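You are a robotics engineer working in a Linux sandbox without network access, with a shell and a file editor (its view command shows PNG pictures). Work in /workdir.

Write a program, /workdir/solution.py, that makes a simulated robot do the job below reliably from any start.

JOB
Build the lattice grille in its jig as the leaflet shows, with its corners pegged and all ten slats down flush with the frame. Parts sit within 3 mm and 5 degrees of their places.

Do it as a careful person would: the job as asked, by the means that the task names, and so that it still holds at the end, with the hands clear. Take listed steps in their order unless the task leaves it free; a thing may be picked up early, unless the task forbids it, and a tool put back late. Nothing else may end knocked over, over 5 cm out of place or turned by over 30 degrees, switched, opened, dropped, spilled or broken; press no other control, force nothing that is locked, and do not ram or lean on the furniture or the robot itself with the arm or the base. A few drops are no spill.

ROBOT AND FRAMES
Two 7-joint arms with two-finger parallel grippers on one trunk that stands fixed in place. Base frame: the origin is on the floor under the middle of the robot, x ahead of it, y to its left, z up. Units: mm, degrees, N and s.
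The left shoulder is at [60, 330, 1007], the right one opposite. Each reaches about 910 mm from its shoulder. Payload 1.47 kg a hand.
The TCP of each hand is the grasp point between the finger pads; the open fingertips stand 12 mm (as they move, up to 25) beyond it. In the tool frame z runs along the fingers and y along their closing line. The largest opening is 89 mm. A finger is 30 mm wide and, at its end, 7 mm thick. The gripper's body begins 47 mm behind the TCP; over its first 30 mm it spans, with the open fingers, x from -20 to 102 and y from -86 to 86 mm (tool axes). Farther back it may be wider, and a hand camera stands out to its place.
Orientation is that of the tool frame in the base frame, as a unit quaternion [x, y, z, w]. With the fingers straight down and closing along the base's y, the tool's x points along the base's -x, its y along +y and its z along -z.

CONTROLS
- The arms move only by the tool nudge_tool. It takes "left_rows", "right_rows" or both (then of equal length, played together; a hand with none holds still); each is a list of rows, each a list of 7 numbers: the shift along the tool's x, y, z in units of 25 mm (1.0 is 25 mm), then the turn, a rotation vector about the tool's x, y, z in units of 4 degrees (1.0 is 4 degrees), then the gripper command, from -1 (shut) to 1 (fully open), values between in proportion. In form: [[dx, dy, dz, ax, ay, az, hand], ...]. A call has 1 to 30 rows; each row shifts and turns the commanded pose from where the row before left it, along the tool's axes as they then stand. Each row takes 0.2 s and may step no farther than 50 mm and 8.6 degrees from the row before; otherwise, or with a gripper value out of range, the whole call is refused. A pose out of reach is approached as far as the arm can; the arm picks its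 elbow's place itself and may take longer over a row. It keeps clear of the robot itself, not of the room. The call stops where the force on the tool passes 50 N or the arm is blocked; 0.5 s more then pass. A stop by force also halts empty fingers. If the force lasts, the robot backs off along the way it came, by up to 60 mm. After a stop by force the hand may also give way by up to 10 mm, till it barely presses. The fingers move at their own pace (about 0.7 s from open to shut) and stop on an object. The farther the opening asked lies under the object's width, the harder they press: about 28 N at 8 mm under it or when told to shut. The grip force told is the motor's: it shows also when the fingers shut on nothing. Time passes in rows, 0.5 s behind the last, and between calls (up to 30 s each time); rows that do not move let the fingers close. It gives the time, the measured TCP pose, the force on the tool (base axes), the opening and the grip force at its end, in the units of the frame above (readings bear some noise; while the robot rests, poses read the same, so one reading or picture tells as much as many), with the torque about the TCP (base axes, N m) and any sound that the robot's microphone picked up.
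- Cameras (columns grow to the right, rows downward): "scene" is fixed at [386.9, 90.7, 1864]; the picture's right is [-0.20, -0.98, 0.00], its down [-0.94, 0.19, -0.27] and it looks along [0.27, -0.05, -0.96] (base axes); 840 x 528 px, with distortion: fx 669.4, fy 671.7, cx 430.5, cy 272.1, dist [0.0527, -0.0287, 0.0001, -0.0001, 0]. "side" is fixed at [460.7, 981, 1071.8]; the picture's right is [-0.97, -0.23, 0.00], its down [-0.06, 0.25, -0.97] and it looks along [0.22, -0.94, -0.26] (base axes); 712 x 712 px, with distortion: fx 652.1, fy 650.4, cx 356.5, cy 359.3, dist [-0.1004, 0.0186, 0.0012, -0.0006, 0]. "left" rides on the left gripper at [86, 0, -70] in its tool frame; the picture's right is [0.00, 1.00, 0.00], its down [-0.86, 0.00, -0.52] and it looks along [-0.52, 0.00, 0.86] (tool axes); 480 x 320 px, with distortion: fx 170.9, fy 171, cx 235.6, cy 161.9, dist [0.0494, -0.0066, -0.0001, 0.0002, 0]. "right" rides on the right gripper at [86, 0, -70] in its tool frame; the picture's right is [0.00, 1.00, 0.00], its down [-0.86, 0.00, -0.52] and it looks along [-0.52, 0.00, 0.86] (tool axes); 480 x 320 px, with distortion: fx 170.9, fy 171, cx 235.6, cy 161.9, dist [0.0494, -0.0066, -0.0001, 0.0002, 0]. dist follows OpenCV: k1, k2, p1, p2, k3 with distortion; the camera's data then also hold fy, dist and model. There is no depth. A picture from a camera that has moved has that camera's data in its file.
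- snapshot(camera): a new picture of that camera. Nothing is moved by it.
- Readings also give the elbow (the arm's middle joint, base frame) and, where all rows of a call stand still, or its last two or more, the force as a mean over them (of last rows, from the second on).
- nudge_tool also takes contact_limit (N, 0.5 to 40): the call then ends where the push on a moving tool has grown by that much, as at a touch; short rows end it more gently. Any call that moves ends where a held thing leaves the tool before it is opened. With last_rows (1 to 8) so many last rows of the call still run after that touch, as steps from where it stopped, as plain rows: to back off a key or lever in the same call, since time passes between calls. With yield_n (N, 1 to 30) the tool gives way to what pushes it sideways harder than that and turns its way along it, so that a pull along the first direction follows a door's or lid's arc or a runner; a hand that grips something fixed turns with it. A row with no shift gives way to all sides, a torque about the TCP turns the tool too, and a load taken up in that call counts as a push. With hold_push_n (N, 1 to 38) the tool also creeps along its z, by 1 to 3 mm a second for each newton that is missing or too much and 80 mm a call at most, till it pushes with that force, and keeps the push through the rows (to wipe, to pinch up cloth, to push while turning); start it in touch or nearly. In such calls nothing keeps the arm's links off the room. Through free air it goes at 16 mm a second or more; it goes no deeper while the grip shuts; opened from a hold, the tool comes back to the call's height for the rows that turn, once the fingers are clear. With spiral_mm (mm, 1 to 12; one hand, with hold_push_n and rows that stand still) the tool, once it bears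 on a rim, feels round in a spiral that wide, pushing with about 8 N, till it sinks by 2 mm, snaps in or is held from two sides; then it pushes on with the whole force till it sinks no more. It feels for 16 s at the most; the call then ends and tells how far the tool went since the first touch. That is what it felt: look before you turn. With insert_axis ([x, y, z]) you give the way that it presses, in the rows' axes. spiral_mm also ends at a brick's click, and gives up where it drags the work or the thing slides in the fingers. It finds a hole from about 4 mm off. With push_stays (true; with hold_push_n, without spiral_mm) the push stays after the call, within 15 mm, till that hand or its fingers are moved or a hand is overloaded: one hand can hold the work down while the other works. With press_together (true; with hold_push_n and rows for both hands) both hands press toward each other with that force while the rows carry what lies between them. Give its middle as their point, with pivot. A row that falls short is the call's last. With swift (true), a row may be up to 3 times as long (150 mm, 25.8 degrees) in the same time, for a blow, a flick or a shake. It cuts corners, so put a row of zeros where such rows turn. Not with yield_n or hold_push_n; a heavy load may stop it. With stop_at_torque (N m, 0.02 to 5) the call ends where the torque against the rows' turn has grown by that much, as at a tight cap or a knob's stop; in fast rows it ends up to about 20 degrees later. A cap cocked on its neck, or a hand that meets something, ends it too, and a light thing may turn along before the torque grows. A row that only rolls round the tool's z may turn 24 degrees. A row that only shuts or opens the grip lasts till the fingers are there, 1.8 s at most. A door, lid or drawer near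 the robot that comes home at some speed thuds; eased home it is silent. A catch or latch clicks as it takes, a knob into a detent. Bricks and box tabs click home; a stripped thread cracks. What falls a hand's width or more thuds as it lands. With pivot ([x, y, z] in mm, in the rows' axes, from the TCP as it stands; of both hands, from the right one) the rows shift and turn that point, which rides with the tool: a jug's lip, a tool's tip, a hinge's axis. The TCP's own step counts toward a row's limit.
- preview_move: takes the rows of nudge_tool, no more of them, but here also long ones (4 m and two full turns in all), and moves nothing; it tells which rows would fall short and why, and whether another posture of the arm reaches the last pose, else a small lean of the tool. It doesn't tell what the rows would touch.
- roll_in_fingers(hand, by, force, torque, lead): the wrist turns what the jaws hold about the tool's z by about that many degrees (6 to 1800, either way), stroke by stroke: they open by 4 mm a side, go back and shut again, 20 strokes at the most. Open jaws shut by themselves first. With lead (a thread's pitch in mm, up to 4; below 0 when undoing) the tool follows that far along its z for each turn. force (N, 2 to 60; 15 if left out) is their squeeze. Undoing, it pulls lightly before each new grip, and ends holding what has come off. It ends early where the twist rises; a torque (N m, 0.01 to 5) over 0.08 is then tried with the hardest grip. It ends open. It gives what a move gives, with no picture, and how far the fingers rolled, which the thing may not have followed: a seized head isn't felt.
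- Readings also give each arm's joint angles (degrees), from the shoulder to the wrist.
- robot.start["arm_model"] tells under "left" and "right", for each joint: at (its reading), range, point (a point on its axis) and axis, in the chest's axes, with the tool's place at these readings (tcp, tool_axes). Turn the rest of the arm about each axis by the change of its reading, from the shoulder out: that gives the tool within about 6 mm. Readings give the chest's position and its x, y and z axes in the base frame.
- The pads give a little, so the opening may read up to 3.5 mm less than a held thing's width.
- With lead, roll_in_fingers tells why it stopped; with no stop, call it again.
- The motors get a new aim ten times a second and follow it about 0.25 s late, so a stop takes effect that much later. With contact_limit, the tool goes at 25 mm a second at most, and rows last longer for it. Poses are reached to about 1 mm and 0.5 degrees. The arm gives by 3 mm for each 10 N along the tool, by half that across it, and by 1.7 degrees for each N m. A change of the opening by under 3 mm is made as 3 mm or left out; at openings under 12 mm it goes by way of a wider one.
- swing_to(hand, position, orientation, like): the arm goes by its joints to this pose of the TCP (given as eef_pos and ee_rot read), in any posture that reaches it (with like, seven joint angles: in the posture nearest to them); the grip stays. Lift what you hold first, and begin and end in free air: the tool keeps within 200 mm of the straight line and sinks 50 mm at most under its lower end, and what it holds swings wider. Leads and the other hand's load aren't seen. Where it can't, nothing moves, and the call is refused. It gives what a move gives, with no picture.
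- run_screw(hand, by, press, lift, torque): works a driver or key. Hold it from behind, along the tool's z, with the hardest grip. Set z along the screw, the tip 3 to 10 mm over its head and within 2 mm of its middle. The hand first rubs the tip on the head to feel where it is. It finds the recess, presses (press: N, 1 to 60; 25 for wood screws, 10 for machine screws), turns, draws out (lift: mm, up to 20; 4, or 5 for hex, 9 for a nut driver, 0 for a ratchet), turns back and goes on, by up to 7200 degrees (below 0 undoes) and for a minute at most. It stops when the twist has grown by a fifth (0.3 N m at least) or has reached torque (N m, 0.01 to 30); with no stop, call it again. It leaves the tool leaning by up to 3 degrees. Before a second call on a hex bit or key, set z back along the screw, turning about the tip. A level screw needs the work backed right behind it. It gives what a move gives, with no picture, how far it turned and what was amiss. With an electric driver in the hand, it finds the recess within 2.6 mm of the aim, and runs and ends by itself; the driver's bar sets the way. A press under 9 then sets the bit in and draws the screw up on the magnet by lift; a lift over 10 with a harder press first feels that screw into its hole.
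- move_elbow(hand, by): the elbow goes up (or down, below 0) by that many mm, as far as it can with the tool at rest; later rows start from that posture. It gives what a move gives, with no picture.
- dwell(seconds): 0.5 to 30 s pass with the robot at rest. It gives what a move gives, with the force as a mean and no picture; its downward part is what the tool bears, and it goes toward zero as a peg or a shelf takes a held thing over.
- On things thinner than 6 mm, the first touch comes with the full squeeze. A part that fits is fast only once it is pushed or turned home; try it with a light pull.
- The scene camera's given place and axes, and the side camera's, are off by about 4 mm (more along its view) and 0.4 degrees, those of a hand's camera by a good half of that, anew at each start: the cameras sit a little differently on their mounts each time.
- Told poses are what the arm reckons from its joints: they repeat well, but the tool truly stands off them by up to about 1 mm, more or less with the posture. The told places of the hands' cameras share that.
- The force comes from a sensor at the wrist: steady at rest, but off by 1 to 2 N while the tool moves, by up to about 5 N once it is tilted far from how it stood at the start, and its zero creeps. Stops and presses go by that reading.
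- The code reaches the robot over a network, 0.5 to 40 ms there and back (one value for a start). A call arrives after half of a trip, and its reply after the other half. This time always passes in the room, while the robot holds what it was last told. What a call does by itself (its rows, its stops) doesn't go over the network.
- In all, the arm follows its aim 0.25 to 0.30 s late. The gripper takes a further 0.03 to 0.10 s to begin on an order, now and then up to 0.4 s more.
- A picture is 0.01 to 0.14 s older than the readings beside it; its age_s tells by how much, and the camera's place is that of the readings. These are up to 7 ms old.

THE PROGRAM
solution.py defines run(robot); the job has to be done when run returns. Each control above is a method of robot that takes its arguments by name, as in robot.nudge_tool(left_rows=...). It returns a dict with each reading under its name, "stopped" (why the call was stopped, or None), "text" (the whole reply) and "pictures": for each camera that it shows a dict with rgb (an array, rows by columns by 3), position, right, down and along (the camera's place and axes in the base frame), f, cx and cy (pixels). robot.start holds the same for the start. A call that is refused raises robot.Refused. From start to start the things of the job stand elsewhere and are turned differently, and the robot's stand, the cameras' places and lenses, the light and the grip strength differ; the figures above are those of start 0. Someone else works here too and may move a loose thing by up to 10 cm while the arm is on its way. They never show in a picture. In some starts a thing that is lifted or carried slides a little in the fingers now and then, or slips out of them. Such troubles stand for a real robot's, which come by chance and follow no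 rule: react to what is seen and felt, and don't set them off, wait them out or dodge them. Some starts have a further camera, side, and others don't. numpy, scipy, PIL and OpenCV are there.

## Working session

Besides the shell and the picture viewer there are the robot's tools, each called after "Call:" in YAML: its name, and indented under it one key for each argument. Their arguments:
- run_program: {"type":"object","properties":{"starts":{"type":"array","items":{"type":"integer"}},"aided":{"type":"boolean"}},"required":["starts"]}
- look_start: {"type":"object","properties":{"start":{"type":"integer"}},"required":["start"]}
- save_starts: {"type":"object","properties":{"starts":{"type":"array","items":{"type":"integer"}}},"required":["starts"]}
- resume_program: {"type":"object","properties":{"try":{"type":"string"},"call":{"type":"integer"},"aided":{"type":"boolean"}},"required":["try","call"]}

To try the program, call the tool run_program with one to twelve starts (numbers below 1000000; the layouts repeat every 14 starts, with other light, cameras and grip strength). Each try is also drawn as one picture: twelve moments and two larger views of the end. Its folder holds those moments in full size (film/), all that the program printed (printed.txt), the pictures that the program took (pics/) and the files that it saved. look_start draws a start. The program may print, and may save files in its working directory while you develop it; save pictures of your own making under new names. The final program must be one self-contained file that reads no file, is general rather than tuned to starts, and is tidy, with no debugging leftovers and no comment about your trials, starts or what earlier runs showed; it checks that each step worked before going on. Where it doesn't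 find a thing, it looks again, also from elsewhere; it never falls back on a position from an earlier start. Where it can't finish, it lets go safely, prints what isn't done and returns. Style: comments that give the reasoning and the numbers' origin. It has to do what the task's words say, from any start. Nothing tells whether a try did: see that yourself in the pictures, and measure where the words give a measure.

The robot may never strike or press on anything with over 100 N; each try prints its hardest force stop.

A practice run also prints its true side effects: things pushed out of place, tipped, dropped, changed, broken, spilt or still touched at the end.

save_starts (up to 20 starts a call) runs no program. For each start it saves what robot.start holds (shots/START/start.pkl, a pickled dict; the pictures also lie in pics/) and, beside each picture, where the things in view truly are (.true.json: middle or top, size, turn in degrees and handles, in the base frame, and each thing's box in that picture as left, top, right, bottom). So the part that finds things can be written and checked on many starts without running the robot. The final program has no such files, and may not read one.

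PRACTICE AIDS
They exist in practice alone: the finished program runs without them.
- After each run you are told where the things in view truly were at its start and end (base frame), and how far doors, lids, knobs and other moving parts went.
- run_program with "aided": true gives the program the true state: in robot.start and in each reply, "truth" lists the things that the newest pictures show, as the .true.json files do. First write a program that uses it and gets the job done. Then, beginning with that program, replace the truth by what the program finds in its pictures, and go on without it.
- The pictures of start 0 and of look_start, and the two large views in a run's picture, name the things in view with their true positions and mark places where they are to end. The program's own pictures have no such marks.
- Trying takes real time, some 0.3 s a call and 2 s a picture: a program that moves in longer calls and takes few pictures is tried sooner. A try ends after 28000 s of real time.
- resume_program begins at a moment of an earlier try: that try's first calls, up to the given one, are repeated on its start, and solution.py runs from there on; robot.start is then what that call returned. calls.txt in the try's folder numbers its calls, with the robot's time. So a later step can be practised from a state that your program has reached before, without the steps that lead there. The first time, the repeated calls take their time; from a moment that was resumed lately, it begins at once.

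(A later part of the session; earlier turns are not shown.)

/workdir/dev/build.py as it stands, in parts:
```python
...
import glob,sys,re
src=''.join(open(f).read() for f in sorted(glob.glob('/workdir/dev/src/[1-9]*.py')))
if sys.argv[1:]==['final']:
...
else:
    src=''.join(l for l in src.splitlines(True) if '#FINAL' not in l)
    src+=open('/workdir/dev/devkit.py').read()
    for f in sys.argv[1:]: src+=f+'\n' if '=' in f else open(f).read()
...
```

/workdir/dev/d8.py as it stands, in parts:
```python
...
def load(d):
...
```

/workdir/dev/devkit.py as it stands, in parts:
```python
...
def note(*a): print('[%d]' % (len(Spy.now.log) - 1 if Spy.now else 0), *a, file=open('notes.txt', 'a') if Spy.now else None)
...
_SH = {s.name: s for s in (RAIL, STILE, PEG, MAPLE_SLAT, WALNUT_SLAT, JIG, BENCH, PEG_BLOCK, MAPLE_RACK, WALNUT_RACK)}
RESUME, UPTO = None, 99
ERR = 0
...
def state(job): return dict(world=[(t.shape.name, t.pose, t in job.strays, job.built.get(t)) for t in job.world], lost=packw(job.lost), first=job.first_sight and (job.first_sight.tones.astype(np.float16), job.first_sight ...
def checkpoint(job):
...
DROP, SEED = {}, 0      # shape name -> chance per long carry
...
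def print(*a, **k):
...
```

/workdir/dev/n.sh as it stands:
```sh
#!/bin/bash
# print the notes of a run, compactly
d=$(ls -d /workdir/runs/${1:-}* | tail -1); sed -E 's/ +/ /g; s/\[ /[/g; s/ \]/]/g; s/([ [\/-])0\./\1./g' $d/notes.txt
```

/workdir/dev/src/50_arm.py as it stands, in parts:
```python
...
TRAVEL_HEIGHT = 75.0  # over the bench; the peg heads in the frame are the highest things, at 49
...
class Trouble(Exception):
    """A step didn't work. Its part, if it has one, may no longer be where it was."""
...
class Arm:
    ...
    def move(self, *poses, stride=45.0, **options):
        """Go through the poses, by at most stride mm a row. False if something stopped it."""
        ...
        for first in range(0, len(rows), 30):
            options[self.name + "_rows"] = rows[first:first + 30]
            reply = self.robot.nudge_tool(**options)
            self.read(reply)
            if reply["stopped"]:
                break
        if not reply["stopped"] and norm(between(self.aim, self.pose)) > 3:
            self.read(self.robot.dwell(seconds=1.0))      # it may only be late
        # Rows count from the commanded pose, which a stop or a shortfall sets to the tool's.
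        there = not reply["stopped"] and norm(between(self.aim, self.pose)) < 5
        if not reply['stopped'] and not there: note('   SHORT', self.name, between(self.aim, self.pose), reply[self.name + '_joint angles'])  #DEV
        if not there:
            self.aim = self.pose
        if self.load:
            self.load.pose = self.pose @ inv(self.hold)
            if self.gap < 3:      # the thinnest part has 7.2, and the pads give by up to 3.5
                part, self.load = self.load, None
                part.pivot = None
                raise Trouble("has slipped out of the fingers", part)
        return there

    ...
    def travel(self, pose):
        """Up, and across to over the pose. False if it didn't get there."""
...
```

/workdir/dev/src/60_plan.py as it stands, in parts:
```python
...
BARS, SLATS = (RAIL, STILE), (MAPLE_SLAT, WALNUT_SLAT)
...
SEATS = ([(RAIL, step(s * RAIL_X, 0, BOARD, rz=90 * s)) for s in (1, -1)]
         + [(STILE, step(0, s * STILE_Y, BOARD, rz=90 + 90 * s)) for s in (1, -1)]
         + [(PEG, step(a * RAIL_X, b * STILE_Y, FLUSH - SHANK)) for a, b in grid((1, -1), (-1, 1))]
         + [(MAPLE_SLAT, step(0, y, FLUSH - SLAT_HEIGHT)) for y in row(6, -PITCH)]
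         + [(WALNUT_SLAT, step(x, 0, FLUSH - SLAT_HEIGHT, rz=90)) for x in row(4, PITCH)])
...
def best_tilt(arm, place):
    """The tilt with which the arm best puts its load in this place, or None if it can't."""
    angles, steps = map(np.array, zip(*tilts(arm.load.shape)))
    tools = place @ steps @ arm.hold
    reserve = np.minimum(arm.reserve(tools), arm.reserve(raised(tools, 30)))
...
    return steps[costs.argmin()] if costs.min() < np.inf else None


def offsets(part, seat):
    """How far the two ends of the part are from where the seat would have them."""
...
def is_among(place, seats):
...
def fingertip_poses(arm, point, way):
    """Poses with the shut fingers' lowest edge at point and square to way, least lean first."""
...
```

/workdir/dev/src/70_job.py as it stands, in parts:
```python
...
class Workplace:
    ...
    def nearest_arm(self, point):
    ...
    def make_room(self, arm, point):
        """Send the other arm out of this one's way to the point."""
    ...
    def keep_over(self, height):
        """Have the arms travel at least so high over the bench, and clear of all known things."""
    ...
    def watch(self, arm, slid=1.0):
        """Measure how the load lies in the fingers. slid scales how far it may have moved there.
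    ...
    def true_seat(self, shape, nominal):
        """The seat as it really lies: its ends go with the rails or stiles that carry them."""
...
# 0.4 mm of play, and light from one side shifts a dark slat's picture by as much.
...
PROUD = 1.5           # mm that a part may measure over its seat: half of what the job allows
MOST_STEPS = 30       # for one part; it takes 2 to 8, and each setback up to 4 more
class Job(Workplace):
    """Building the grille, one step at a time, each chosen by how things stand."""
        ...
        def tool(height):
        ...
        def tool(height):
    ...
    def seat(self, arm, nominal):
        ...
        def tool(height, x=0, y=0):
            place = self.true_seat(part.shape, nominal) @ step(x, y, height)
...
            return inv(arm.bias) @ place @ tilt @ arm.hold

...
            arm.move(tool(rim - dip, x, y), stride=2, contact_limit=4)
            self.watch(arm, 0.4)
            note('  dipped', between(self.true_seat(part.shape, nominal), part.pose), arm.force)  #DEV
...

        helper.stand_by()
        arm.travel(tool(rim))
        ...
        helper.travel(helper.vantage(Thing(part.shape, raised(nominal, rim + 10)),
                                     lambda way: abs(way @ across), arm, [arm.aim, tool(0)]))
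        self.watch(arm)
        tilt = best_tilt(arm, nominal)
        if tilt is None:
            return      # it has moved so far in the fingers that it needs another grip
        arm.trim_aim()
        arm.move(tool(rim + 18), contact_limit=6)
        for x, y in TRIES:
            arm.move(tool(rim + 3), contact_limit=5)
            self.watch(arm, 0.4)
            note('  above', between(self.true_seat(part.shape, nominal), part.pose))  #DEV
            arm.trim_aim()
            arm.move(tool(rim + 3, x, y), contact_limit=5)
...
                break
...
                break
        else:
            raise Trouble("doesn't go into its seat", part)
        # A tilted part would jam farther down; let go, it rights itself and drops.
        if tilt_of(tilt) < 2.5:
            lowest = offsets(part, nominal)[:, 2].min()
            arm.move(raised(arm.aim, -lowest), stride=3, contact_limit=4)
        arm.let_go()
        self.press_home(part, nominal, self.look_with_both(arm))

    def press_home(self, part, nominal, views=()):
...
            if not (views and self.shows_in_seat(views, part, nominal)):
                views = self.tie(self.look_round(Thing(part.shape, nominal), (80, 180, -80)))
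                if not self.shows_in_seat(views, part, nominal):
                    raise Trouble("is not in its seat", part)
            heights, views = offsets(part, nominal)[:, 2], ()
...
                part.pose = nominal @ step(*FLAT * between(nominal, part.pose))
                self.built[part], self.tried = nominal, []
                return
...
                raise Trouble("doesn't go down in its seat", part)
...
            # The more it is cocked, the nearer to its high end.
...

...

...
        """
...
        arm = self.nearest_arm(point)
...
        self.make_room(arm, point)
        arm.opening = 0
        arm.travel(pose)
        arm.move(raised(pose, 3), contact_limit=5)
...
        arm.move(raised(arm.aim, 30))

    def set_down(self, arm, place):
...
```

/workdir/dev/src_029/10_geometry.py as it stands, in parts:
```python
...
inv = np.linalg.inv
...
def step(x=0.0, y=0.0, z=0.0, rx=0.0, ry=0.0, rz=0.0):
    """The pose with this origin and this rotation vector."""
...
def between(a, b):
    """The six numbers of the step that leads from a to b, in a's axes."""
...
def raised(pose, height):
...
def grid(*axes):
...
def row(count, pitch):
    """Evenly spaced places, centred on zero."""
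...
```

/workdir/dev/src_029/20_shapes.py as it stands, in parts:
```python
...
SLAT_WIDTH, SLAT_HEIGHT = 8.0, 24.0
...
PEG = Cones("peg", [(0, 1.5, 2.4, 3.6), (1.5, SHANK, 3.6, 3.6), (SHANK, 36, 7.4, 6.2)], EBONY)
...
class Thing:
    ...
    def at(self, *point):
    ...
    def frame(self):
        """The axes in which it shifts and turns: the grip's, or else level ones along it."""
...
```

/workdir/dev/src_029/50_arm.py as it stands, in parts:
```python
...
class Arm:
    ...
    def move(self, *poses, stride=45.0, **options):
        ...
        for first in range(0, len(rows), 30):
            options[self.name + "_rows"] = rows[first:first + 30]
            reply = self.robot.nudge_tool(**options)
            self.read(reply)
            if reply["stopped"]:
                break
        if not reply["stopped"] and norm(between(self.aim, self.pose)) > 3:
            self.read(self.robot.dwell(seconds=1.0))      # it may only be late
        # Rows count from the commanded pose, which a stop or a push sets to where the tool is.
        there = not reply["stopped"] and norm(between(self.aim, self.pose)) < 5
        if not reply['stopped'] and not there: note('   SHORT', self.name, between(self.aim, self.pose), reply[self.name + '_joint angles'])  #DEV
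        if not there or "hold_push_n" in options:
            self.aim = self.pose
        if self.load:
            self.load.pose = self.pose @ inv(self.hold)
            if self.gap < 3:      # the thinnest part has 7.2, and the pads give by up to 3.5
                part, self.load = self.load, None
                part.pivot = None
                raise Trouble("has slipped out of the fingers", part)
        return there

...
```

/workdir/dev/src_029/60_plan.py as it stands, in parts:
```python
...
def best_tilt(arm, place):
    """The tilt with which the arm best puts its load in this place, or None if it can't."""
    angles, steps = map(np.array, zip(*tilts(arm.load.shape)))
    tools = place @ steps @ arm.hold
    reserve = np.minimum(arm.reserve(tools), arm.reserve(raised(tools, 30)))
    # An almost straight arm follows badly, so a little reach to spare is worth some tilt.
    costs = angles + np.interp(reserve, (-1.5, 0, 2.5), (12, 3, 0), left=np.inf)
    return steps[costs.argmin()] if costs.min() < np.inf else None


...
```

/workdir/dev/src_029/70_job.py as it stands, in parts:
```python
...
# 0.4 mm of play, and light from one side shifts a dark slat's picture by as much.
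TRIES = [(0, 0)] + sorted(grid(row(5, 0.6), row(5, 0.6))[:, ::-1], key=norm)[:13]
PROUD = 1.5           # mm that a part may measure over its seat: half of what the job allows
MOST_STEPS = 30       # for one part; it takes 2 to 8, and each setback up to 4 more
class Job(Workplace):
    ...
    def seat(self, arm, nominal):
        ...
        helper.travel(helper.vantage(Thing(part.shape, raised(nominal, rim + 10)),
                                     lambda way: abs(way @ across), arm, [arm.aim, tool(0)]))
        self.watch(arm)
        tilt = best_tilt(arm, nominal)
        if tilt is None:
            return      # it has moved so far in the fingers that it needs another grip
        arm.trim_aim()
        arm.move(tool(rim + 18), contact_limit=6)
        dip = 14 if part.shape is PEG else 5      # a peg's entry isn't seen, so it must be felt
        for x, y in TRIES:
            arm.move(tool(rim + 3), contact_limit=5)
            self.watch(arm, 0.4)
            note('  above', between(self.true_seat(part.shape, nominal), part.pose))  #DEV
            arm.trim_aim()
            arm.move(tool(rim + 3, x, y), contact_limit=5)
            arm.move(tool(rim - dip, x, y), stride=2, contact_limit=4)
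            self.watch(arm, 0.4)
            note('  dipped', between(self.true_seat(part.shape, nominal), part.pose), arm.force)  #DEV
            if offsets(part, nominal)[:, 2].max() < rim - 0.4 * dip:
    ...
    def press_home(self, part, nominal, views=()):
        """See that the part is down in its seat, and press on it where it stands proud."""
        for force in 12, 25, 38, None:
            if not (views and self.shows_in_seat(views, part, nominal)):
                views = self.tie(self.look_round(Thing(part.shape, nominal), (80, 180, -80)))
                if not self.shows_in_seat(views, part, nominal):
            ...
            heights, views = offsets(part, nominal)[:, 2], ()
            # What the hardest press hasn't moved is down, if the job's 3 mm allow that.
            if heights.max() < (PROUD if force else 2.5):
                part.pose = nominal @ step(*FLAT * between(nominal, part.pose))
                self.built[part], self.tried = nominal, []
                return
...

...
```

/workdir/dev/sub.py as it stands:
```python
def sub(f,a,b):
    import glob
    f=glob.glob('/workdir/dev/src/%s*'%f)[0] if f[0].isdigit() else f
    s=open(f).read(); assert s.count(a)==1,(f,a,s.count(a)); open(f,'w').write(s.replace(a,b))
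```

```bash
cd /workdir/dev; cp -r src /workdir/dev/src_029; cat > /tmp/e.py <<'E'
import sys; sys.path.insert(0,'/workdir/dev')
from sub import sub
sub('60','''    # An almost straight arm follows badly, so a little reach to spare is worth some tilt.
    costs = angles + np.interp(reserve, (-1.5, 0, 2.5), (12, 3, 0), left=np.inf)
''','''    # An almost straight arm follows badly, so reach to spare is worth some tilt of a bar.
    # For a slat it isn't: each degree takes 0.07 mm of the play in its notches.
    costs = np.interp(reserve, (-1.5, 0, 2.5), (12, 3, 0), left=np.inf)
    costs += angles * (2 if arm.load.shape in SLATS else 1)
''')
sub('70','''            arm.move(tool(rim - dip, x, y), stride=2, contact_limit=4)
            self.watch(arm, 0.4)
            note('  dipped', between(self.true_seat(part.shape, nominal), part.pose), arm.force)  #DEV
            if offsets(part, nominal)[:, 2].max() < rim - 0.4 * dip:
                break
''','''            if enters(x, y):
                break
            # 2 mm under the rim, the arm's give makes a load of about 3 N.
            note('  spiral')  #DEV
            arm.move(*(tool(rim - 2, x + a, y + b) for a, b in SPIRAL), contact_limit=12)
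            if enters(x, y):
                break
''')
sub('70','''        dip = 14 if part.shape is PEG else 5      # a peg's entry isn't seen, so it must be felt
        for x, y in TRIES:
''','''        for x, y in TRIES:
''')
sub('70','''            return inv(arm.bias) @ place @ tilt @ arm.hold

''','''            place = place @ AIMERR(len(self.built))  #DEV
            return inv(arm.bias) @ place @ tilt @ arm.hold

        def enters(x, y):
            dip = 14 if part.shape is PEG else 5      # a peg's entry isn't seen; it must be felt
            arm.move(tool(rim - dip, x, y), stride=2, contact_limit=4)
            self.watch(arm, 0.4)
            note('  dipped', between(self.true_seat(part.shape, nominal), part.pose), arm.force)  #DEV
            return offsets(part, nominal)[:, 2].max() < rim - 0.4 * dip

''')
sub('70','''        """See that the part is down in its seat, and press on it where it stands proud."""
        for force in 12, 25, 38, None:
''','''        """See that the part is down in its seat, and work it down where it stands proud."""
        for tries_left in 3, 2, 1, 0:
''')
sub('70','''            # What the hardest press hasn't moved is down, if the job's 3 mm allow that.
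            if heights.max() < (PROUD if force else 2.5):
''','''            # What three presses haven't moved is down, if the job's 3 mm allow that.
            if heights.max() < (PROUD if tries_left else 2.5):
''')
sub('70','''            # The more it is cocked, the nearer to its high end.
            x = np.clip(np.diff(heights)[0] / 15, -0.35, 0.35) * part.shape.size[0]
            point = part.at(x, 0, part.shape.size[2])
            arm = self.nearest_arm(point)
            pose = next(filter(arm.can_work, fingertip_poses(arm, point, part.frame[:3, 1])), None)
            if force is None or pose is None:
                raise Trouble("doesn't go down in its seat", part)
            note('press', arm.name, heights, force)  #DEV
            self.make_room(arm, point)
            arm.opening = 0
            arm.travel(pose)
            arm.move(raised(pose, 3), contact_limit=5)
            arm.move(raised(pose, -heights.max() - force / 3), stride=1.5, contact_limit=force)
            arm.move(raised(arm.aim, 30))
''','''            if not tries_left:
                raise Trouble("doesn't go down in its seat", part)
            note('press', heights)  #DEV
            # The more it is cocked, the nearer to its high end.
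            self.jiggle(part, np.clip(np.diff(heights)[0] / 15, -0.35, 0.35) * part.shape.size[0])

    def jiggle(self, part, x):
        """Lean on the part with the shut fingers, x from its middle, and rub it to and fro.

        The joints are loose, so what stands proud has only caught on an edge. A
        hard press wouldn't free it, and would end in a blow if the part gave way.
        """
        point, along, across = part.at(x, 0, part.shape.size[2]), *part.pose[:3, :2].T
        arm = self.nearest_arm(point)
        pose = next(filter(arm.can_work, fingertip_poses(arm, point, across)), None)
        if pose is None:
            raise Trouble("stands proud where no finger reaches it", part)
        self.make_room(arm, point)
        arm.opening = 0
        arm.travel(pose)
        arm.move(raised(pose, 3), contact_limit=5)
        for give in 3, 5:      # mm; this far out, the arm takes about 1.5 N for each
            arm.move(raised(arm.aim, -SLAT_HEIGHT), stride=1.5, contact_limit=3)
            note('  touch', arm.name, between(pose, arm.pose)[2])  #DEV
            leaning = raised(arm.aim, -give)
            arm.move(*(step(*a * along + b * across) @ leaning for a, b in RUB),
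                     raised(arm.aim, 1), stride=2, contact_limit=15)
        arm.move(raised(arm.aim, 30))
''')
sub('70','''TRIES = [(0, 0)] + sorted(grid(row(5, 0.6), row(5, 0.6))[:, ::-1], key=norm)[:13]
''','''TRIES = sorted(grid(row(3, 0.6), row(3, 0.6))[:, ::-1], key=norm)
# Ways along and across a part, in mm: to feel for the seat on its rim, and to work it down.
SPIRAL = [(0.5 + n / 12) * step(rz=45 * n)[:2, 0] for n in range(16)] + [(0, 0)]
RUB = [(0, 0), (2, 0.5), (-2, -0.5), (3.5, -1), (-3.5, 1), (0, 0)]
''')
sub('50','''        if not there or "hold_push_n" in options:
''','''        if not there:
''')
sub('50','''which a stop or a push sets to where the tool is.''','''which a stop or a shortfall sets to the tool's.''')
sub('/workdir/dev/devkit.py','''RESUME, UPTO = None, 99
''','''RESUME, UPTO = None, 99
ERR = 0
def AIMERR(n):
    a, b = np.random.default_rng(n + SEED).uniform(0, 6.28, 2); return step(ERR * np.cos(a), ERR * np.sin(a), rz=0.2 * ERR * np.cos(b))
''')
E
python /tmp/e.py; ls /workdir/runs/029_start5{0,1,4,7} | grep "cp\|start" | tr '\n' ' '; python build.py "RESUME='029_start54',627"
```

```text
/workdir/runs/029_start50: cp127.pkl cp158.pkl cp173.pkl cp204.pkl cp236.pkl cp267.pkl cp298.pkl cp329.pkl cp360.pkl cp401.pkl cp432.pkl cp463.pkl cp494.pkl cp525.pkl cp53.pkl cp607.pkl cp653.pkl cp67.pkl cp684.pkl cp694.pkl cp725.pkl cp96.pkl /workdir/runs/029_start51: cp121.pkl cp152.pkl cp161.pkl cp174.pkl cp205.pkl cp236.pkl cp267.pkl cp298.pkl cp329.pkl cp340.pkl cp354.pkl cp362.pkl cp376.pkl cp384.pkl cp398.pkl cp406.pkl cp420.pkl cp427.pkl cp441.pkl cp47.pkl cp487.pkl cp519.pkl cp550.pkl cp581.pkl cp61.pkl cp612.pkl cp623.pkl cp636.pkl cp681.pkl cp712.pkl cp762.pkl cp802.pkl cp90.pkl /workdir/runs/029_start54: cp121.pkl cp152.pkl cp161.pkl cp174.pkl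 cp204.pkl cp235.pkl cp266.pkl cp297.pkl cp328.pkl cp359.pkl cp390.pkl cp421.pkl cp452.pkl cp47.pkl cp483.pkl cp514.pkl cp545.pkl cp597.pkl cp61.pkl cp627.pkl cp90.pkl /workdir/runs/029_start57: cp114.pkl cp144.pkl cp175.pkl cp184.pkl cp197.pkl cp227.pkl cp258.pkl cp289.pkl cp320.pkl cp351.pkl cp382.pkl cp413.pkl cp444.pkl cp46.pkl cp475.pkl cp506.pkl cp537.pkl cp578.pkl cp60.pkl cp623.pkl cp653.pkl 2090 lines
```

Call:
resume_program:
  try: "029_start54"
  call: 627

```text
start 54: the program ran to its end; ended at 1061 s after 45 calls; force stops 0; side effects: none; picture: runs/030_start54/film.png
truly, at the start (base frame, mm): long frame rail middle [660.0, 229.0, 754.0], turned 2.0 degrees; short frame stile middle [796.0, -278.0, 754.0], turned -90.0 degrees; long frame rail middle [708.0, 291.0, 754.0], turned 2.0 degrees; short frame stile middle [899.0, -290.0, 754.0], turned -70.0 degrees; maple slat middle [558.0, -268.0, 758.0], turned -86.0 degrees; maple slat middle [596.0, -266.0, 758.0], turned -86.0 degrees; maple slat middle [634.0, -263.0, 758.0], turned -86.0 degrees; maple slat middle [672.0, -261.0, 758.0], turned -86.0 degrees; maple slat middle [710.0, -259.0, 758.0], turned -86.0 degrees; maple slat middle [748.0, -256.0, 758.0], turned -86.0 degrees; walnut slat middle [743.0, 481.0, 758.0], turned -18.0 degrees; walnut slat middle [731.0, 445.0, 758.0], turned -18.0 degrees; walnut slat middle [720.0, 409.0, 758.0], turned -18.0 degrees; walnut slat middle [708.0, 373.0, 758.0], turned -18.0 degrees; corner peg middle [563.0, 0.0, 761.0], turned -91.0 degrees; corner peg middle [562.0, -46.0, 761.0], turned -91.0 degrees
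truly, at the end (base frame, mm): long frame rail middle [643.0, 20.0, 763.0], turned -90.0 degrees; short frame stile middle [735.0, 145.0, 763.0], turned 180.0 degrees; long frame rail middle [826.0, 20.0, 763.0], turned 90.0 degrees; short frame stile middle [735.0, -105.0, 763.0], turned 0.0 degrees; maple slat middle [735.0, -63.0, 765.0], turned 180.0 degrees; maple slat middle [735.0, -30.0, 765.0], turned 0.0 degrees; maple slat middle [735.0, 3.0, 765.0], turned 180.0 degrees; maple slat middle [735.0, 37.0, 765.0], turned 180.0 degrees; maple slat middle [735.0, 70.0, 765.0], turned 180.0 degrees; maple slat middle [735.0, 104.0, 765.0], turned 180.0 degrees; walnut slat middle [684.0, 20.0, 765.0], turned -90.0 degrees; walnut slat middle [718.0, 20.0, 765.0], turned -90.0 degrees; walnut slat middle [751.0, 20.0, 765.0], turned -90.0 degrees; walnut slat middle [785.0, 20.0, 765.0], turned -90.0 degrees; corner peg middle [643.0, 145.0, 771.0], turned 179.0 degrees; corner peg middle [643.0, -105.0, 771.0], turned 179.0 degrees
The grille is built: frame pegged, all ten slats flush.
```

```bash
cd /workdir/dev; ./n.sh 030 | grep "seat\|above\|dipped\|spiral" | cut -c1-90; python build.py ERR=1.2; cat > y.sh <<'E'
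#!/bin/bash
# seats in short
/workdir/dev/n.sh $1 | awk '/ seat /{printf " |%s", substr($3,1,1)} / above /{printf " a"} / spiral/{printf "s"} / press /{sub(/.*press /,""); printf " P%s",$0} / touch (left|right)/{printf " t%.0f",$NF} /TROUBLE|GAVE|passed its/{printf " <%s>",substr($0,1,70)} END{print ""}'
E
chmod +x y.sh
```

```text
[10] seat walnut slat left tilt 8.0 2.7
[20] above [-2.36 .31 30.75 -7.02 2.15 -.29]
[25] dipped [-.46 .24 22.44 -7.09 -2.36 .07] [-.7 .3 .]
[25] spiral
[30] dipped [.39 -.36 20.8 -6.95 -.12 -.03] [-.4 .6 .3]
2090 lines
```

Call:
run_program:
  starts: [0,1,2]
  aided: true

```text
start 0: the program ran to its end; ended at 1132 s after 708 calls; force stops 0; side effects: none; picture: runs/031_start0/film.png
truly, at the start (base frame, mm): long frame rail middle [684.0, 205.0, 754.0], turned 2.0 degrees; short frame stile middle [800.0, -324.0, 754.0], turned -95.0 degrees; long frame rail middle [676.0, 285.0, 754.0], turned -14.0 degrees; short frame stile middle [888.0, -194.0, 754.0], turned -102.0 degrees; maple slat middle [541.0, -259.0, 758.0], turned -86.0 degrees; maple slat middle [579.0, -256.0, 758.0], turned -86.0 degrees; maple slat middle [617.0, -254.0, 758.0], turned -86.0 degrees; maple slat middle [655.0, -251.0, 758.0], turned -86.0 degrees; maple slat middle [692.0, -248.0, 758.0], turned -86.0 degrees; maple slat middle [730.0, -246.0, 758.0], turned -86.0 degrees; walnut slat middle [689.0, 482.0, 758.0], turned 6.0 degrees; walnut slat middle [694.0, 444.0, 758.0], turned 6.0 degrees; walnut slat middle [698.0, 406.0, 758.0], turned 6.0 degrees; walnut slat middle [702.0, 369.0, 758.0], turned 6.0 degrees; corner peg middle [578.0, 40.0, 761.0], turned -93.0 degrees; corner peg middle [576.0, -6.0, 761.0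], turned -93.0 degrees
truly, at the end (base frame, mm): long frame rail middle [827.0, 20.0, 763.0], turned 90.0 degrees; short frame stile middle [734.0, 145.0, 763.0], turned 180.0 degrees; long frame rail middle [643.0, 20.0, 763.0], turned -90.0 degrees; short frame stile middle [734.0, -105.0, 763.0], turned 0.0 degrees; maple slat middle [734.0, -64.0, 765.0], turned 180.0 degrees; maple slat middle [734.0, -30.0, 765.0], turned 0.0 degrees; maple slat middle [734.0, 3.0, 765.0], turned 0.0 degrees; maple slat middle [734.0, 37.0, 765.0], turned -180.0 degrees; maple slat middle [734.0, 70.0, 765.0], turned 180.0 degrees; maple slat middle [734.0, 103.0, 765.0], turned 0.0 degrees; walnut slat middle [784.0, 20.0, 765.0], turned -90.0 degrees; walnut slat middle [751.0, 20.0, 765.0], turned -90.0 degrees; walnut slat middle [718.0, 20.0, 765.0], turned -90.0 degrees; walnut slat middle [684.0, 20.0, 765.0], turned 90.0 degrees; corner peg middle [643.0, 145.0, 771.0], turned 174.0 degrees; corner peg middle [643.0, -106.0, 771.0], turned -176.0 degrees
The grille is built: frame pegged, all ten slats flush.

start 1: the program ran to its end; ended at 1161 s after 755 calls; force stops 0; side effects: none; picture: runs/031_start1/film.png
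truly, at the start (base frame, mm): long frame rail middle [721.0, 210.0, 754.0], turned 3.0 degrees; short frame stile middle [807.0, -330.0, 754.0], turned -93.0 degrees; long frame rail middle [705.0, 273.0, 754.0], turned 2.0 degrees; short frame stile middle [876.0, -303.0, 754.0], turned -89.0 degrees; maple slat middle [540.0, -243.0, 758.0], turned -93.0 degrees; maple slat middle [578.0, -245.0, 758.0], turned -93.0 degrees; maple slat middle [616.0, -247.0, 758.0], turned -93.0 degrees; maple slat middle [654.0, -250.0, 758.0], turned -93.0 degrees; maple slat middle [691.0, -252.0, 758.0], turned -93.0 degrees; maple slat middle [729.0, -254.0, 758.0], turned -93.0 degrees; walnut slat middle [751.0, 467.0, 758.0], turned 7.0 degrees; walnut slat middle [755.0, 429.0, 758.0], turned 7.0 degrees; walnut slat middle [760.0, 391.0, 758.0], turned 7.0 degrees; walnut slat middle [764.0, 353.0, 758.0], turned 7.0 degrees; corner peg middle [538.0, 32.0, 761.0], turned -81.0 degrees; corner peg middle [545.0, -13.0, 761.0], turned -81.0 degrees
truly, at the end (base frame, mm): long frame rail middle [826.0, 20.0, 763.0], turned 90.0 degrees; short frame stile middle [734.0, 145.0, 763.0], turned 180.0 degrees; long frame rail middle [643.0, 20.0, 763.0], turned -90.0 degrees; short frame stile middle [734.0, -105.0, 763.0], turned 0.0 degrees; maple slat middle [734.0, -64.0, 765.0], turned -180.0 degrees; maple slat middle [734.0, -30.0, 765.0], turned 0.0 degrees; maple slat middle [734.0, 3.0, 765.0], turned 0.0 degrees; maple slat middle [734.0, 37.0, 765.0], turned -180.0 degrees; maple slat middle [734.0, 70.0, 765.0], turned -180.0 degrees; maple slat middle [734.0, 103.0, 765.0], turned -180.0 degrees; walnut slat middle [784.0, 20.0, 765.0], turned -90.0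 degrees; walnut slat middle [751.0, 20.0, 765.0], turned -90.0 degrees; walnut slat middle [717.0, 20.0, 765.0], turned -90.0 degrees; walnut slat middle [684.0, 20.0, 765.0], turned -90.0 degrees; corner peg middle [643.0, 145.0, 771.0], turned -179.0 degrees; corner peg middle [643.0, -105.0, 771.0], turned -179.0 degrees
The grille is built: frame pegged, all ten slats flush.

start 2: the program ran to its end; ended at 1291 s after 845 calls; force stops 0; side effects: none; picture: runs/031_start2/film.png
truly, at the start (base frame, mm): long frame rail middle [693.0, 226.0, 754.0], turned 1.0 degrees; short frame stile middle [819.0, -279.0, 754.0], turned -89.0 degrees; long frame rail middle [762.0, 274.0, 754.0], turned 2.0 degrees; short frame stile middle [926.0, -300.0, 754.0], turned -56.0 degrees; maple slat middle [560.0, -236.0, 758.0], turned -107.0 degrees; maple slat middle [596.0, -247.0, 758.0], turned -107.0 degrees; maple slat middle [632.0, -258.0, 758.0], turned -107.0 degrees; maple slat middle [669.0, -269.0, 758.0], turned -107.0 degrees; maple slat middle [705.0, -280.0, 758.0], turned -107.0 degrees; maple slat middle [741.0, -291.0, 758.0], turned -107.0 degrees; walnut slat middle [693.0, 462.0, 758.0], turned 1.0 degrees; walnut slat middle [694.0, 424.0, 758.0], turned 1.0 degrees; walnut slat middle [695.0, 386.0, 758.0], turned 1.0 degrees; walnut slat middle [696.0, 348.0, 758.0], turned 1.0 degrees; corner peg middle [552.0, 26.0, 761.0], turned -90.0 degrees; corner peg middle [552.0, -20.0, 761.0], turned -90.0 degrees
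truly, at the end (base frame, mm): long frame rail middle [643.0, 20.0, 763.0], turned -90.0 degrees; short frame stile middle [734.0, 145.0, 763.0], turned 180.0 degrees; long frame rail middle [826.0, 19.0, 763.0], turned 90.0 degrees; short frame stile middle [734.0, -106.0, 763.0], turned 0.0 degrees; maple slat middle [734.0, -64.0, 765.0], turned 180.0 degrees; maple slat middle [734.0, -31.0, 765.0], turned 0.0 degrees; maple slat middle [734.0, 3.0, 765.0], turned 180.0 degrees; maple slat middle [734.0, 36.0, 765.0], turned -180.0 degrees; maple slat middle [734.0, 70.0, 765.0], turned 0.0 degrees; maple slat middle [734.0, 103.0, 765.0], turned 180.0 degrees; walnut slat middle [784.0, 19.0, 765.0], turned -90.0 degrees; walnut slat middle [751.0, 19.0, 765.0], turned -90.0 degrees; walnut slat middle [717.0, 19.0, 765.0], turned -90.0 degrees; walnut slat middle [684.0, 20.0, 765.0], turned -90.0 degrees; corner peg middle [643.0, 145.0, 771.0], turned -169.0 degrees; corner peg middle [643.0, -106.0, 771.0], turned 179.0 degrees
Setback: the walnut slat has slipped out of the fingers.
The grille is built: frame pegged, all ten slats flush.
```

```bash
cd /workdir/dev; for s in 0 1 2; do ./y.sh 031_start$s; ./z.sh 031_start$s; done
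```

```text
 |r as |r a |s a |s as |p a |p as |p a |p a |m a |m a |m a |m a |m a |m a |w a P[11.26 9.23] t12 t12 |w a |w a |w a
|1 |2 |3 push loc(882,-192,752 t2) |4 |5 |6 |7 |8 |9 |10 |11 |12 |13 |14 press[577] |15 |16 |17 [708]cpu 102 time 1132.0
 |r as as as a |r as a |s a |s as |p a |p as |p a |p a |m as as |m a |m a |m a |m a |m a |w a |w as P[7.22 .11] t6 t6 |w a |w a
|1 |2 |3 push loc(855,-304,754 t9) |4 |5 |6 |7 |8 |9 |10 |11 |12 |13 |14 |15 press[665] |16 |17 [755]cpu 112 time 1161.0
 |r a |r a |s a |s as |p a |p as as a |p a |p a |m as |m as |m as |m as |m as a |m as |w a P[8.81 10.27] t11 t11 |w <[644] TROUBLE the walnut slat has slipped out of the fingers> |w as as as as a |w a |w as a
|1 |2 |3 |4 |5 |6 |7 |8 |9 |10 |11 |12 |13 |14 press[616] |15 SLIP loc(696,348,758 t90) pick:lq1 hand |16 |17 [845]cpu 129 time 1290.8
```

```bash
cd /workdir/dev; cat > /tmp/x.py <<'E'
def _press_only(self):
    part = list(self.built)[0]
    part = max(self.built, key=lambda p: [i for i,(k,s) in enumerate(SEATS) if is_among(self.jig.pose @ s, [self.built[p]])][0])
    nominal = self.built.pop(part)
    for a in self.arms: a.aim, a.opening = a.pose, a.gap
    self.keep_over(TRAVEL_HEIGHT)
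    self.press_home(part, nominal)
Job.build = _press_only
UPTO = 1
E
python build.py "RESUME='029_start50',607" /tmp/x.py
```

```text
2099 lines
```

Call:
resume_program:
  try: "029_start50"
  call: 565

```text
start 50: the program ran to its end; ended at 926 s after 27 calls; force stops 0; side effects: none; picture: runs/032_start50/film.png
truly, at the start (base frame, mm): long frame rail middle [702.0, 221.0, 754.0], turned 4.0 degrees; short frame stile middle [798.0, -304.0, 754.0], turned -86.0 degrees; long frame rail middle [705.0, 276.0, 754.0], turned -1.0 degrees; short frame stile middle [861.0, -291.0, 754.0], turned -92.0 degrees; maple slat middle [549.0, -257.0, 758.0], turned -103.0 degrees; maple slat middle [586.0, -265.0, 758.0], turned -103.0 degrees; maple slat middle [623.0, -274.0, 758.0], turned -103.0 degrees; maple slat middle [660.0, -283.0, 758.0], turned -103.0 degrees; maple slat middle [697.0, -292.0, 758.0], turned -103.0 degrees; maple slat middle [734.0, -301.0, 758.0], turned -103.0 degrees; walnut slat middle [688.0, 457.0, 758.0], turned 18.0 degrees; walnut slat middle [700.0, 421.0, 758.0], turned 18.0 degrees; walnut slat middle [712.0, 385.0, 758.0], turned 18.0 degrees; walnut slat middle [724.0, 349.0, 758.0], turned 18.0 degrees; corner peg middle [564.0, 31.0, 761.0], turned -93.0 degrees; corner peg middle [561.0, -15.0, 761.0], turned -93.0 degrees
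truly, at the end (base frame, mm): long frame rail middle [643.0, 20.0, 763.0], turned -90.0 degrees; short frame stile middle [735.0, 145.0, 763.0], turned -180.0 degrees; long frame rail middle [827.0, 20.0, 763.0], turned 90.0 degrees; short frame stile middle [735.0, -105.0, 763.0], turned 0.0 degrees; maple slat middle [735.0, -63.0, 765.0], turned -180.0 degrees; maple slat middle [735.0, -30.0, 765.0], turned 0.0 degrees; maple slat middle [735.0, 3.0, 765.0], turned 0.0 degrees; maple slat middle [735.0, 37.0, 765.0], turned -180.0 degrees; maple slat middle [735.0, 70.0, 765.0], turned -180.0 degrees; maple slat middle [735.0, 104.0, 765.0], turned -180.0 degrees; walnut slat middle [688.0, 457.0, 758.0], turned 18.0 degrees; walnut slat middle [700.0, 421.0, 758.0], turned 18.0 degrees; walnut slat middle [712.0, 385.0, 758.0], turned 18.0 degrees; walnut slat middle [685.0, 20.0, 765.0], turned 90.0 degrees; corner peg middle [644.0, 145.0, 771.0], turned 179.0 degrees; corner peg middle [643.0, -105.0, 771.0], turned 178.0 degrees
```

```bash
cd /workdir/dev; ./n.sh 032 | cut -c1-120; python build.py "RESUME='029_start57',114" /tmp/x.py
```

```text
[11] placed [-.87 .19 11.62 -.05 .02 -.15] #1 223/.77/.20 #2 191/.63/.37 #3 243/.65/.21 [.77 .5] [.62 .38] [.62 .57] 
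[11] way round walnut slat [256. 53.]
[11] press [11.65 11.59]
[14] STOP row 6 ( touch
[14] touch left .43737011551559135
[16] STOP row 13 touch
[16] touch left 12.237370115515546
[27] placed [.29 .23 .03 -.03 .02 -.05] #4 145/.87/.24 #5 138/.57/.24 #6 188/.68/.15 [.84 .59] [.57 .] [.67 .27] 
[27] way round walnut slat [208. 118.]
[27] cpu 3 time 925.8
2099 lines
```

Call:
resume_program:
  try: "029_start57"
  call: 90

```text
start 57: the program ran to its end; ended at 234 s after 26 calls; force stops 0; side effects: none; picture: runs/033_start57/film.png
truly, at the start (base frame, mm): long frame rail middle [721.0, 210.0, 754.0], turned 3.0 degrees; short frame stile middle [807.0, -330.0, 754.0], turned -93.0 degrees; long frame rail middle [705.0, 273.0, 754.0], turned 2.0 degrees; short frame stile middle [876.0, -303.0, 754.0], turned -89.0 degrees; maple slat middle [540.0, -243.0, 758.0], turned -93.0 degrees; maple slat middle [578.0, -245.0, 758.0], turned -93.0 degrees; maple slat middle [616.0, -247.0, 758.0], turned -93.0 degrees; maple slat middle [654.0, -250.0, 758.0], turned -93.0 degrees; maple slat middle [691.0, -252.0, 758.0], turned -93.0 degrees; maple slat middle [729.0, -254.0, 758.0], turned -93.0 degrees; walnut slat middle [751.0, 467.0, 758.0], turned 7.0 degrees; walnut slat middle [755.0, 429.0, 758.0], turned 7.0 degrees; walnut slat middle [760.0, 391.0, 758.0], turned 7.0 degrees; walnut slat middle [764.0, 353.0, 758.0], turned 7.0 degrees; corner peg middle [538.0, 32.0, 761.0], turned -81.0 degrees; corner peg middle [545.0, -13.0, 761.0], turned -81.0 degrees
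truly, at the end (base frame, mm): long frame rail middle [826.0, 20.0, 763.0], turned 90.0 degrees; short frame stile middle [807.0, -330.0, 754.0], turned -93.0 degrees; long frame rail middle [705.0, 273.0, 754.0], turned 2.0 degrees; short frame stile middle [876.0, -303.0, 754.0], turned -89.0 degrees; maple slat middle [540.0, -243.0, 758.0], turned -93.0 degrees; maple slat middle [578.0, -245.0, 758.0], turned -93.0 degrees; maple slat middle [616.0, -247.0, 758.0], turned -93.0 degrees; maple slat middle [654.0, -250.0, 758.0], turned -93.0 degrees; maple slat middle [691.0, -252.0, 758.0], turned -93.0 degrees; maple slat middle [729.0, -254.0, 758.0], turned -93.0 degrees; walnut slat middle [751.0, 467.0, 758.0], turned 7.0 degrees; walnut slat middle [755.0, 429.0, 758.0], turned 7.0 degrees; walnut slat middle [760.0, 391.0, 758.0], turned 7.0 degrees; walnut slat middle [764.0, 353.0, 758.0], turned 7.0 degrees; corner peg middle [538.0, 32.0, 761.0], turned -81.0 degrees; corner peg middle [545.0, -13.0, 761.0], turned -81.0 degrees
```

```bash
cd /workdir/dev; ./n.sh 033 | cut -c1-160
```

```text
[10] placed [.34 2.5 2.97 -.05 .08 -.03] #1 283/.49/.11 #2 239/.27/.91 #3 292/.42/.50 [.47 .48] [.15 .53] [.36 .53] 
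[10] way round rail [-145. -427. -418. -188.]
[10] press [3.17 2.77]
[13] STOP row 5 ( touch
[13] touch left -.47715328355724296
[15] STOP row 7 ( touch
[15] touch left 3.114430172313348
[26] placed [.32 -.01 -.15 -.01 .02 -.09] #4 286/.99/.07 #5 240/1.00/.11 #6 258/1.00/.11 [.98 .91] [.97 .92] [.97 .94] 
[26] way round rail [793. 145. 146. 478.]
[26] cpu 3 time 233.6
```

```bash
cd /workdir/dev; ls /workdir/runs/029_start53/film; cat $(ls /workdir/runs/029_start53/pics/*.json | tail -1) | head -c 700; cat mont.py; python -c "
from PIL import Image; import glob
for f in sorted(glob.glob('/workdir/runs/029_start53/film/*'))[-3:]+['/workdir/runs/029_start53/film.png']: print(f, Image.open(f).size)"
```

```text
00_0s.png
01_50s.png
02_101s.png
03_156s.png
04_252s.png
05_381s.png
06_553s.png
07_682s.png
08_808s.png
09_949s.png
10_1167s.png
11_1403s.png
{"position": [779.7, -32.2, 969.5], "right": [0.3812, -0.9245, -0.0037], "down": [-0.9188, -0.3793, 0.1088], "along": [-0.102, -0.0381, -0.9941], "f": 170.9, "cx": 235.6, "cy": 161.9, "fy": 171.0, "dist": [0.0494, -0.0066, -0.0001, 0.0002, 0], "model": "radial", "age_s": 0.08}import cv2,numpy as np,sys
def mont(ims,cols,scale=1.0):
    ims=[cv2.resize(i,None,fx=scale,fy=scale,interpolation=cv2.INTER_AREA if scale<1 else cv2.INTER_CUBIC) for i in ims]
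    h=max(i.shape[0] for i in ims); w=max(i.shape[1] for i in ims)
    rows=(len(ims)+cols-1)//cols
    o=np.zeros((rows*h,cols*w,3),np.uint8)
    for k,i in enumerate(ims):
        r,c=divmod(k,cols); o[r*h:r*h+i.shape[0],c*w:c*w+i.shape[1]]=i
    return o
if __name__=='__main__':
    out=sys.argv[1]; cols=int(sys.argv[2]); sc=float(sys.argv[3])
    ims=[]
    for f in sys.argv[4:]:
        i=cv2.imread(f); cv2.putText(i,f[-34:],(3,14),0,0.45,(0,255,255),1); ims.append(i)
    cv2.imwrite(out,mont(ims,cols,sc))
/workdir/runs/029_start53/film/09_949s.png (640, 400)
/workdir/runs/029_start53/film/10_1167s.png (640, 400)
/workdir/runs/029_start53/film/11_1403s.png (640, 400)
/workdir/runs/029_start53/film.png (1280, 1000)
```

View /workdir/runs/029_start53/film.png

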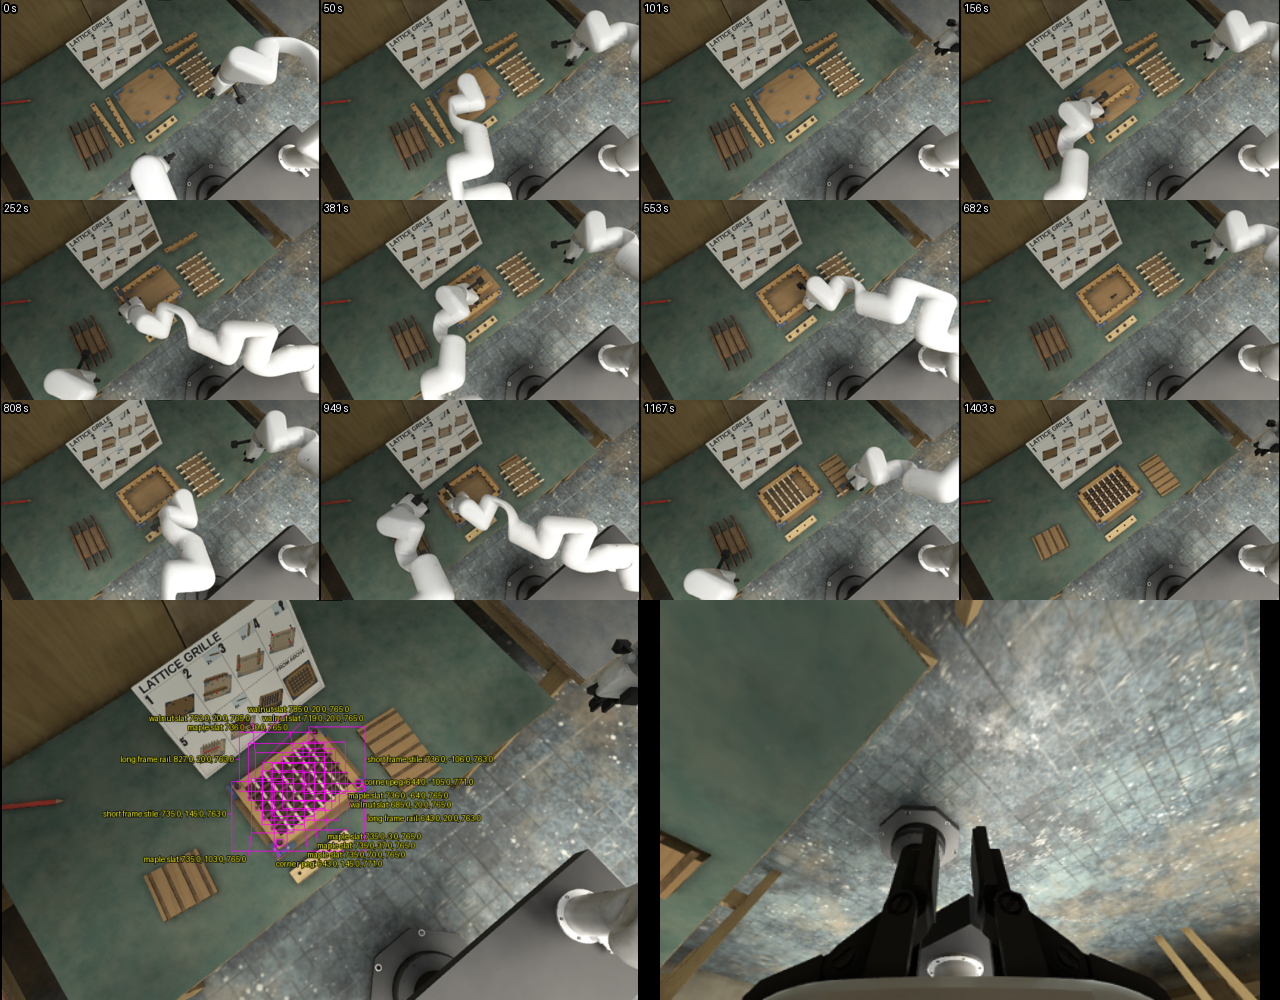

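```bash
cd /workdir/dev; cat lib.py; sed -n '/^class Offset/,/^def /p' src/30_vision.py | head -70; grep -n "SHANK\b.*=\|^PEG\b\|RAIL_X.*=\|BOARD.*=" src/20_shapes.py
```

```text
"""dev: load the sources as one namespace"""
import glob,pickle,json,sys,os
for _f in sorted(glob.glob('/workdir/dev/src/[1-9]*.py')): exec(compile(open(_f).read(),_f,'exec'))
from mont import mont
np.set_printoptions(precision=2,suppress=True,linewidth=170)
SHAPES={'long frame rail':RAIL,'short frame stile':STILE,'maple slat':MAPLE_SLAT,'walnut slat':WALNUT_SLAT,'corner peg':PEG}
def shot(s):
    st=pickle.load(open(f'/workdir/shots/{s}/start.pkl','rb')); th={}
    for f in glob.glob(f'/workdir/shots/{s}/pics/*.true.json'):
        for t in json.load(open(f))['things']: th[t['name'],tuple(t['centre'])]=t
    return st,[Thing(SHAPES[t['name']],step(*t['centre'][:2],t['foot_top_z'][0],rz=t['yaw'])) for t in th.values()]
def draw(view,things,others,sc=2):
    im=cv2.resize(view.rgb[...,::-1].astype(np.uint8),None,fx=sc,fy=sc,interpolation=cv2.INTER_CUBIC)
    for t in things:
        o=Outline(view,t,others)
        if len(o):
            m,f=o.measure(1.5)
            for p,ok in zip(o.pixels,f&(abs(m)<1)): cv2.circle(im,tuple(((p+.5)*sc-.5).round().astype(int).tolist()),1,(0,255,255) if ok else (0,0,255),-1)
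    return im
_SH = {s.name: s for s in (RAIL, STILE, PEG, MAPLE_SLAT, WALNUT_SLAT, JIG, BENCH, PEG_BLOCK, MAPLE_RACK, WALNUT_RACK)}
@functools.cache
def _keep(): return pickle.load(open('/workdir/dev/keep.pkl','rb'))
def unv(d):
    v=View.__new__(View); v.rgb=d['rgb'].astype(np.float32); v.matrix=d['matrix']; v.distortion=d['distortion']; v.told=d['pose']; v.mount=Offset(); v.slop=Offset()
    v.screens=[Thing(Boxes('gripper',b),p) for b,p in d['screens']]; return v
def unw(w): return [Thing(_SH[a],p) for a,p in w]
def kept(n):
    d=_keep()[n]; w=unw(d['world']); return unv(d['view']),w[d['k']],w
def note(*a): print(*a)
class Offset:
    """A small unknown correction of a camera's pose; fit() treats it as it does a thing."""

    def __init__(self):
        self.pose = np.eye(4)

    @property
    def frame(self):
        return self.pose


class View:
    """A picture. mount corrects its camera's told pose, slop the arm's error in this posture."""

    def __init__(self, picture, mount):
        self.rgb = picture["rgb"].astype(np.float32)
        self.matrix = np.array([[picture["f"], 0, picture["cx"]],
                                [0, picture.get("fy", picture["f"]), picture["cy"]], [0, 0, 1]])
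        self.distortion = np.array(picture.get("dist", np.zeros(5)), float)
        self.told = step(*picture["position"])
        axes = np.c_[picture["right"], picture["down"], picture["along"]]
        self.told[:3, :3] = Rotation.from_matrix(axes).as_matrix()
        self.mount, self.slop = mount, Offset()
        self.screens = []     # parts of the robot that stand in the picture

    @property
    def pose(self):
        return self.told @ self.mount.pose @ self.slop.pose

    def project(self, points):
        local = apply(inv(self.pose), points)
        x, y = np.moveaxis(local[..., :2] / np.maximum(local[..., 2:], 1e-3), -1, 0)
        k1, k2, p1, p2, k3 = self.distortion
        r2 = np.minimum(x * x + y * y, 4)    # the polynomial holds only inside the picture
        k = 1 + r2 * (k1 + r2 * (k2 + r2 * k3))
        bent = np.stack([x * k + 2 * p1 * x * y + p2 * (r2 + 2 * x * x),
                         y * k + 2 * p2 * x * y + p1 * (r2 + 2 * y * y)], -1)
        return bent * self.matrix.diagonal()[:2] + self.matrix[:2, 2]

    def rays(self, pixels):
        flat = cv2.undistortPointsIter(pixels.reshape(-1, 1, 2), self.matrix, self.distortion,
                                       None, None, (cv2.TERM_CRITERIA_COUNT, 12, 0))[:, 0]
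        return unit(np.c_[flat, np.ones(len(flat))]) @ self.pose[:3, :3].T

    def shows(self, pixels, border=5):
        return ((pixels > border) & (pixels < np.array(self.rgb.shape[1::-1]) - border - 1)).all(-1)

    def flow(self, points, pose):
        """Pixels that points move per mm or degree of a step of pose: points x 6 x 2."""
        here, local = self.project(points), apply(inv(pose), points)
        return np.stack([self.project(apply(pose @ step(*small), local)) - here
                         for small in 0.01 * np.eye(6)], 1) / 0.01


def sample(image, pixels, how=cv2.INTER_LINEAR):
13:RAIL_X, STILE_Y = 91.4, 125.0   # the frame's centre lines in the jig
14:BOARD, STOP_HEIGHT = 8.8, 9.4
16:PEG_PITCH, PEG_FLOOR, SHANK, SHANK_WIDTH = 46.0, 3.0, 24.0, 7.2
174:PEG = Cones("peg", [(0, 1.5, 2.4, 3.6), (1.5, SHANK, 3.6, 3.6), (SHANK, 36, 7.4, 6.2)], EBONY)
```

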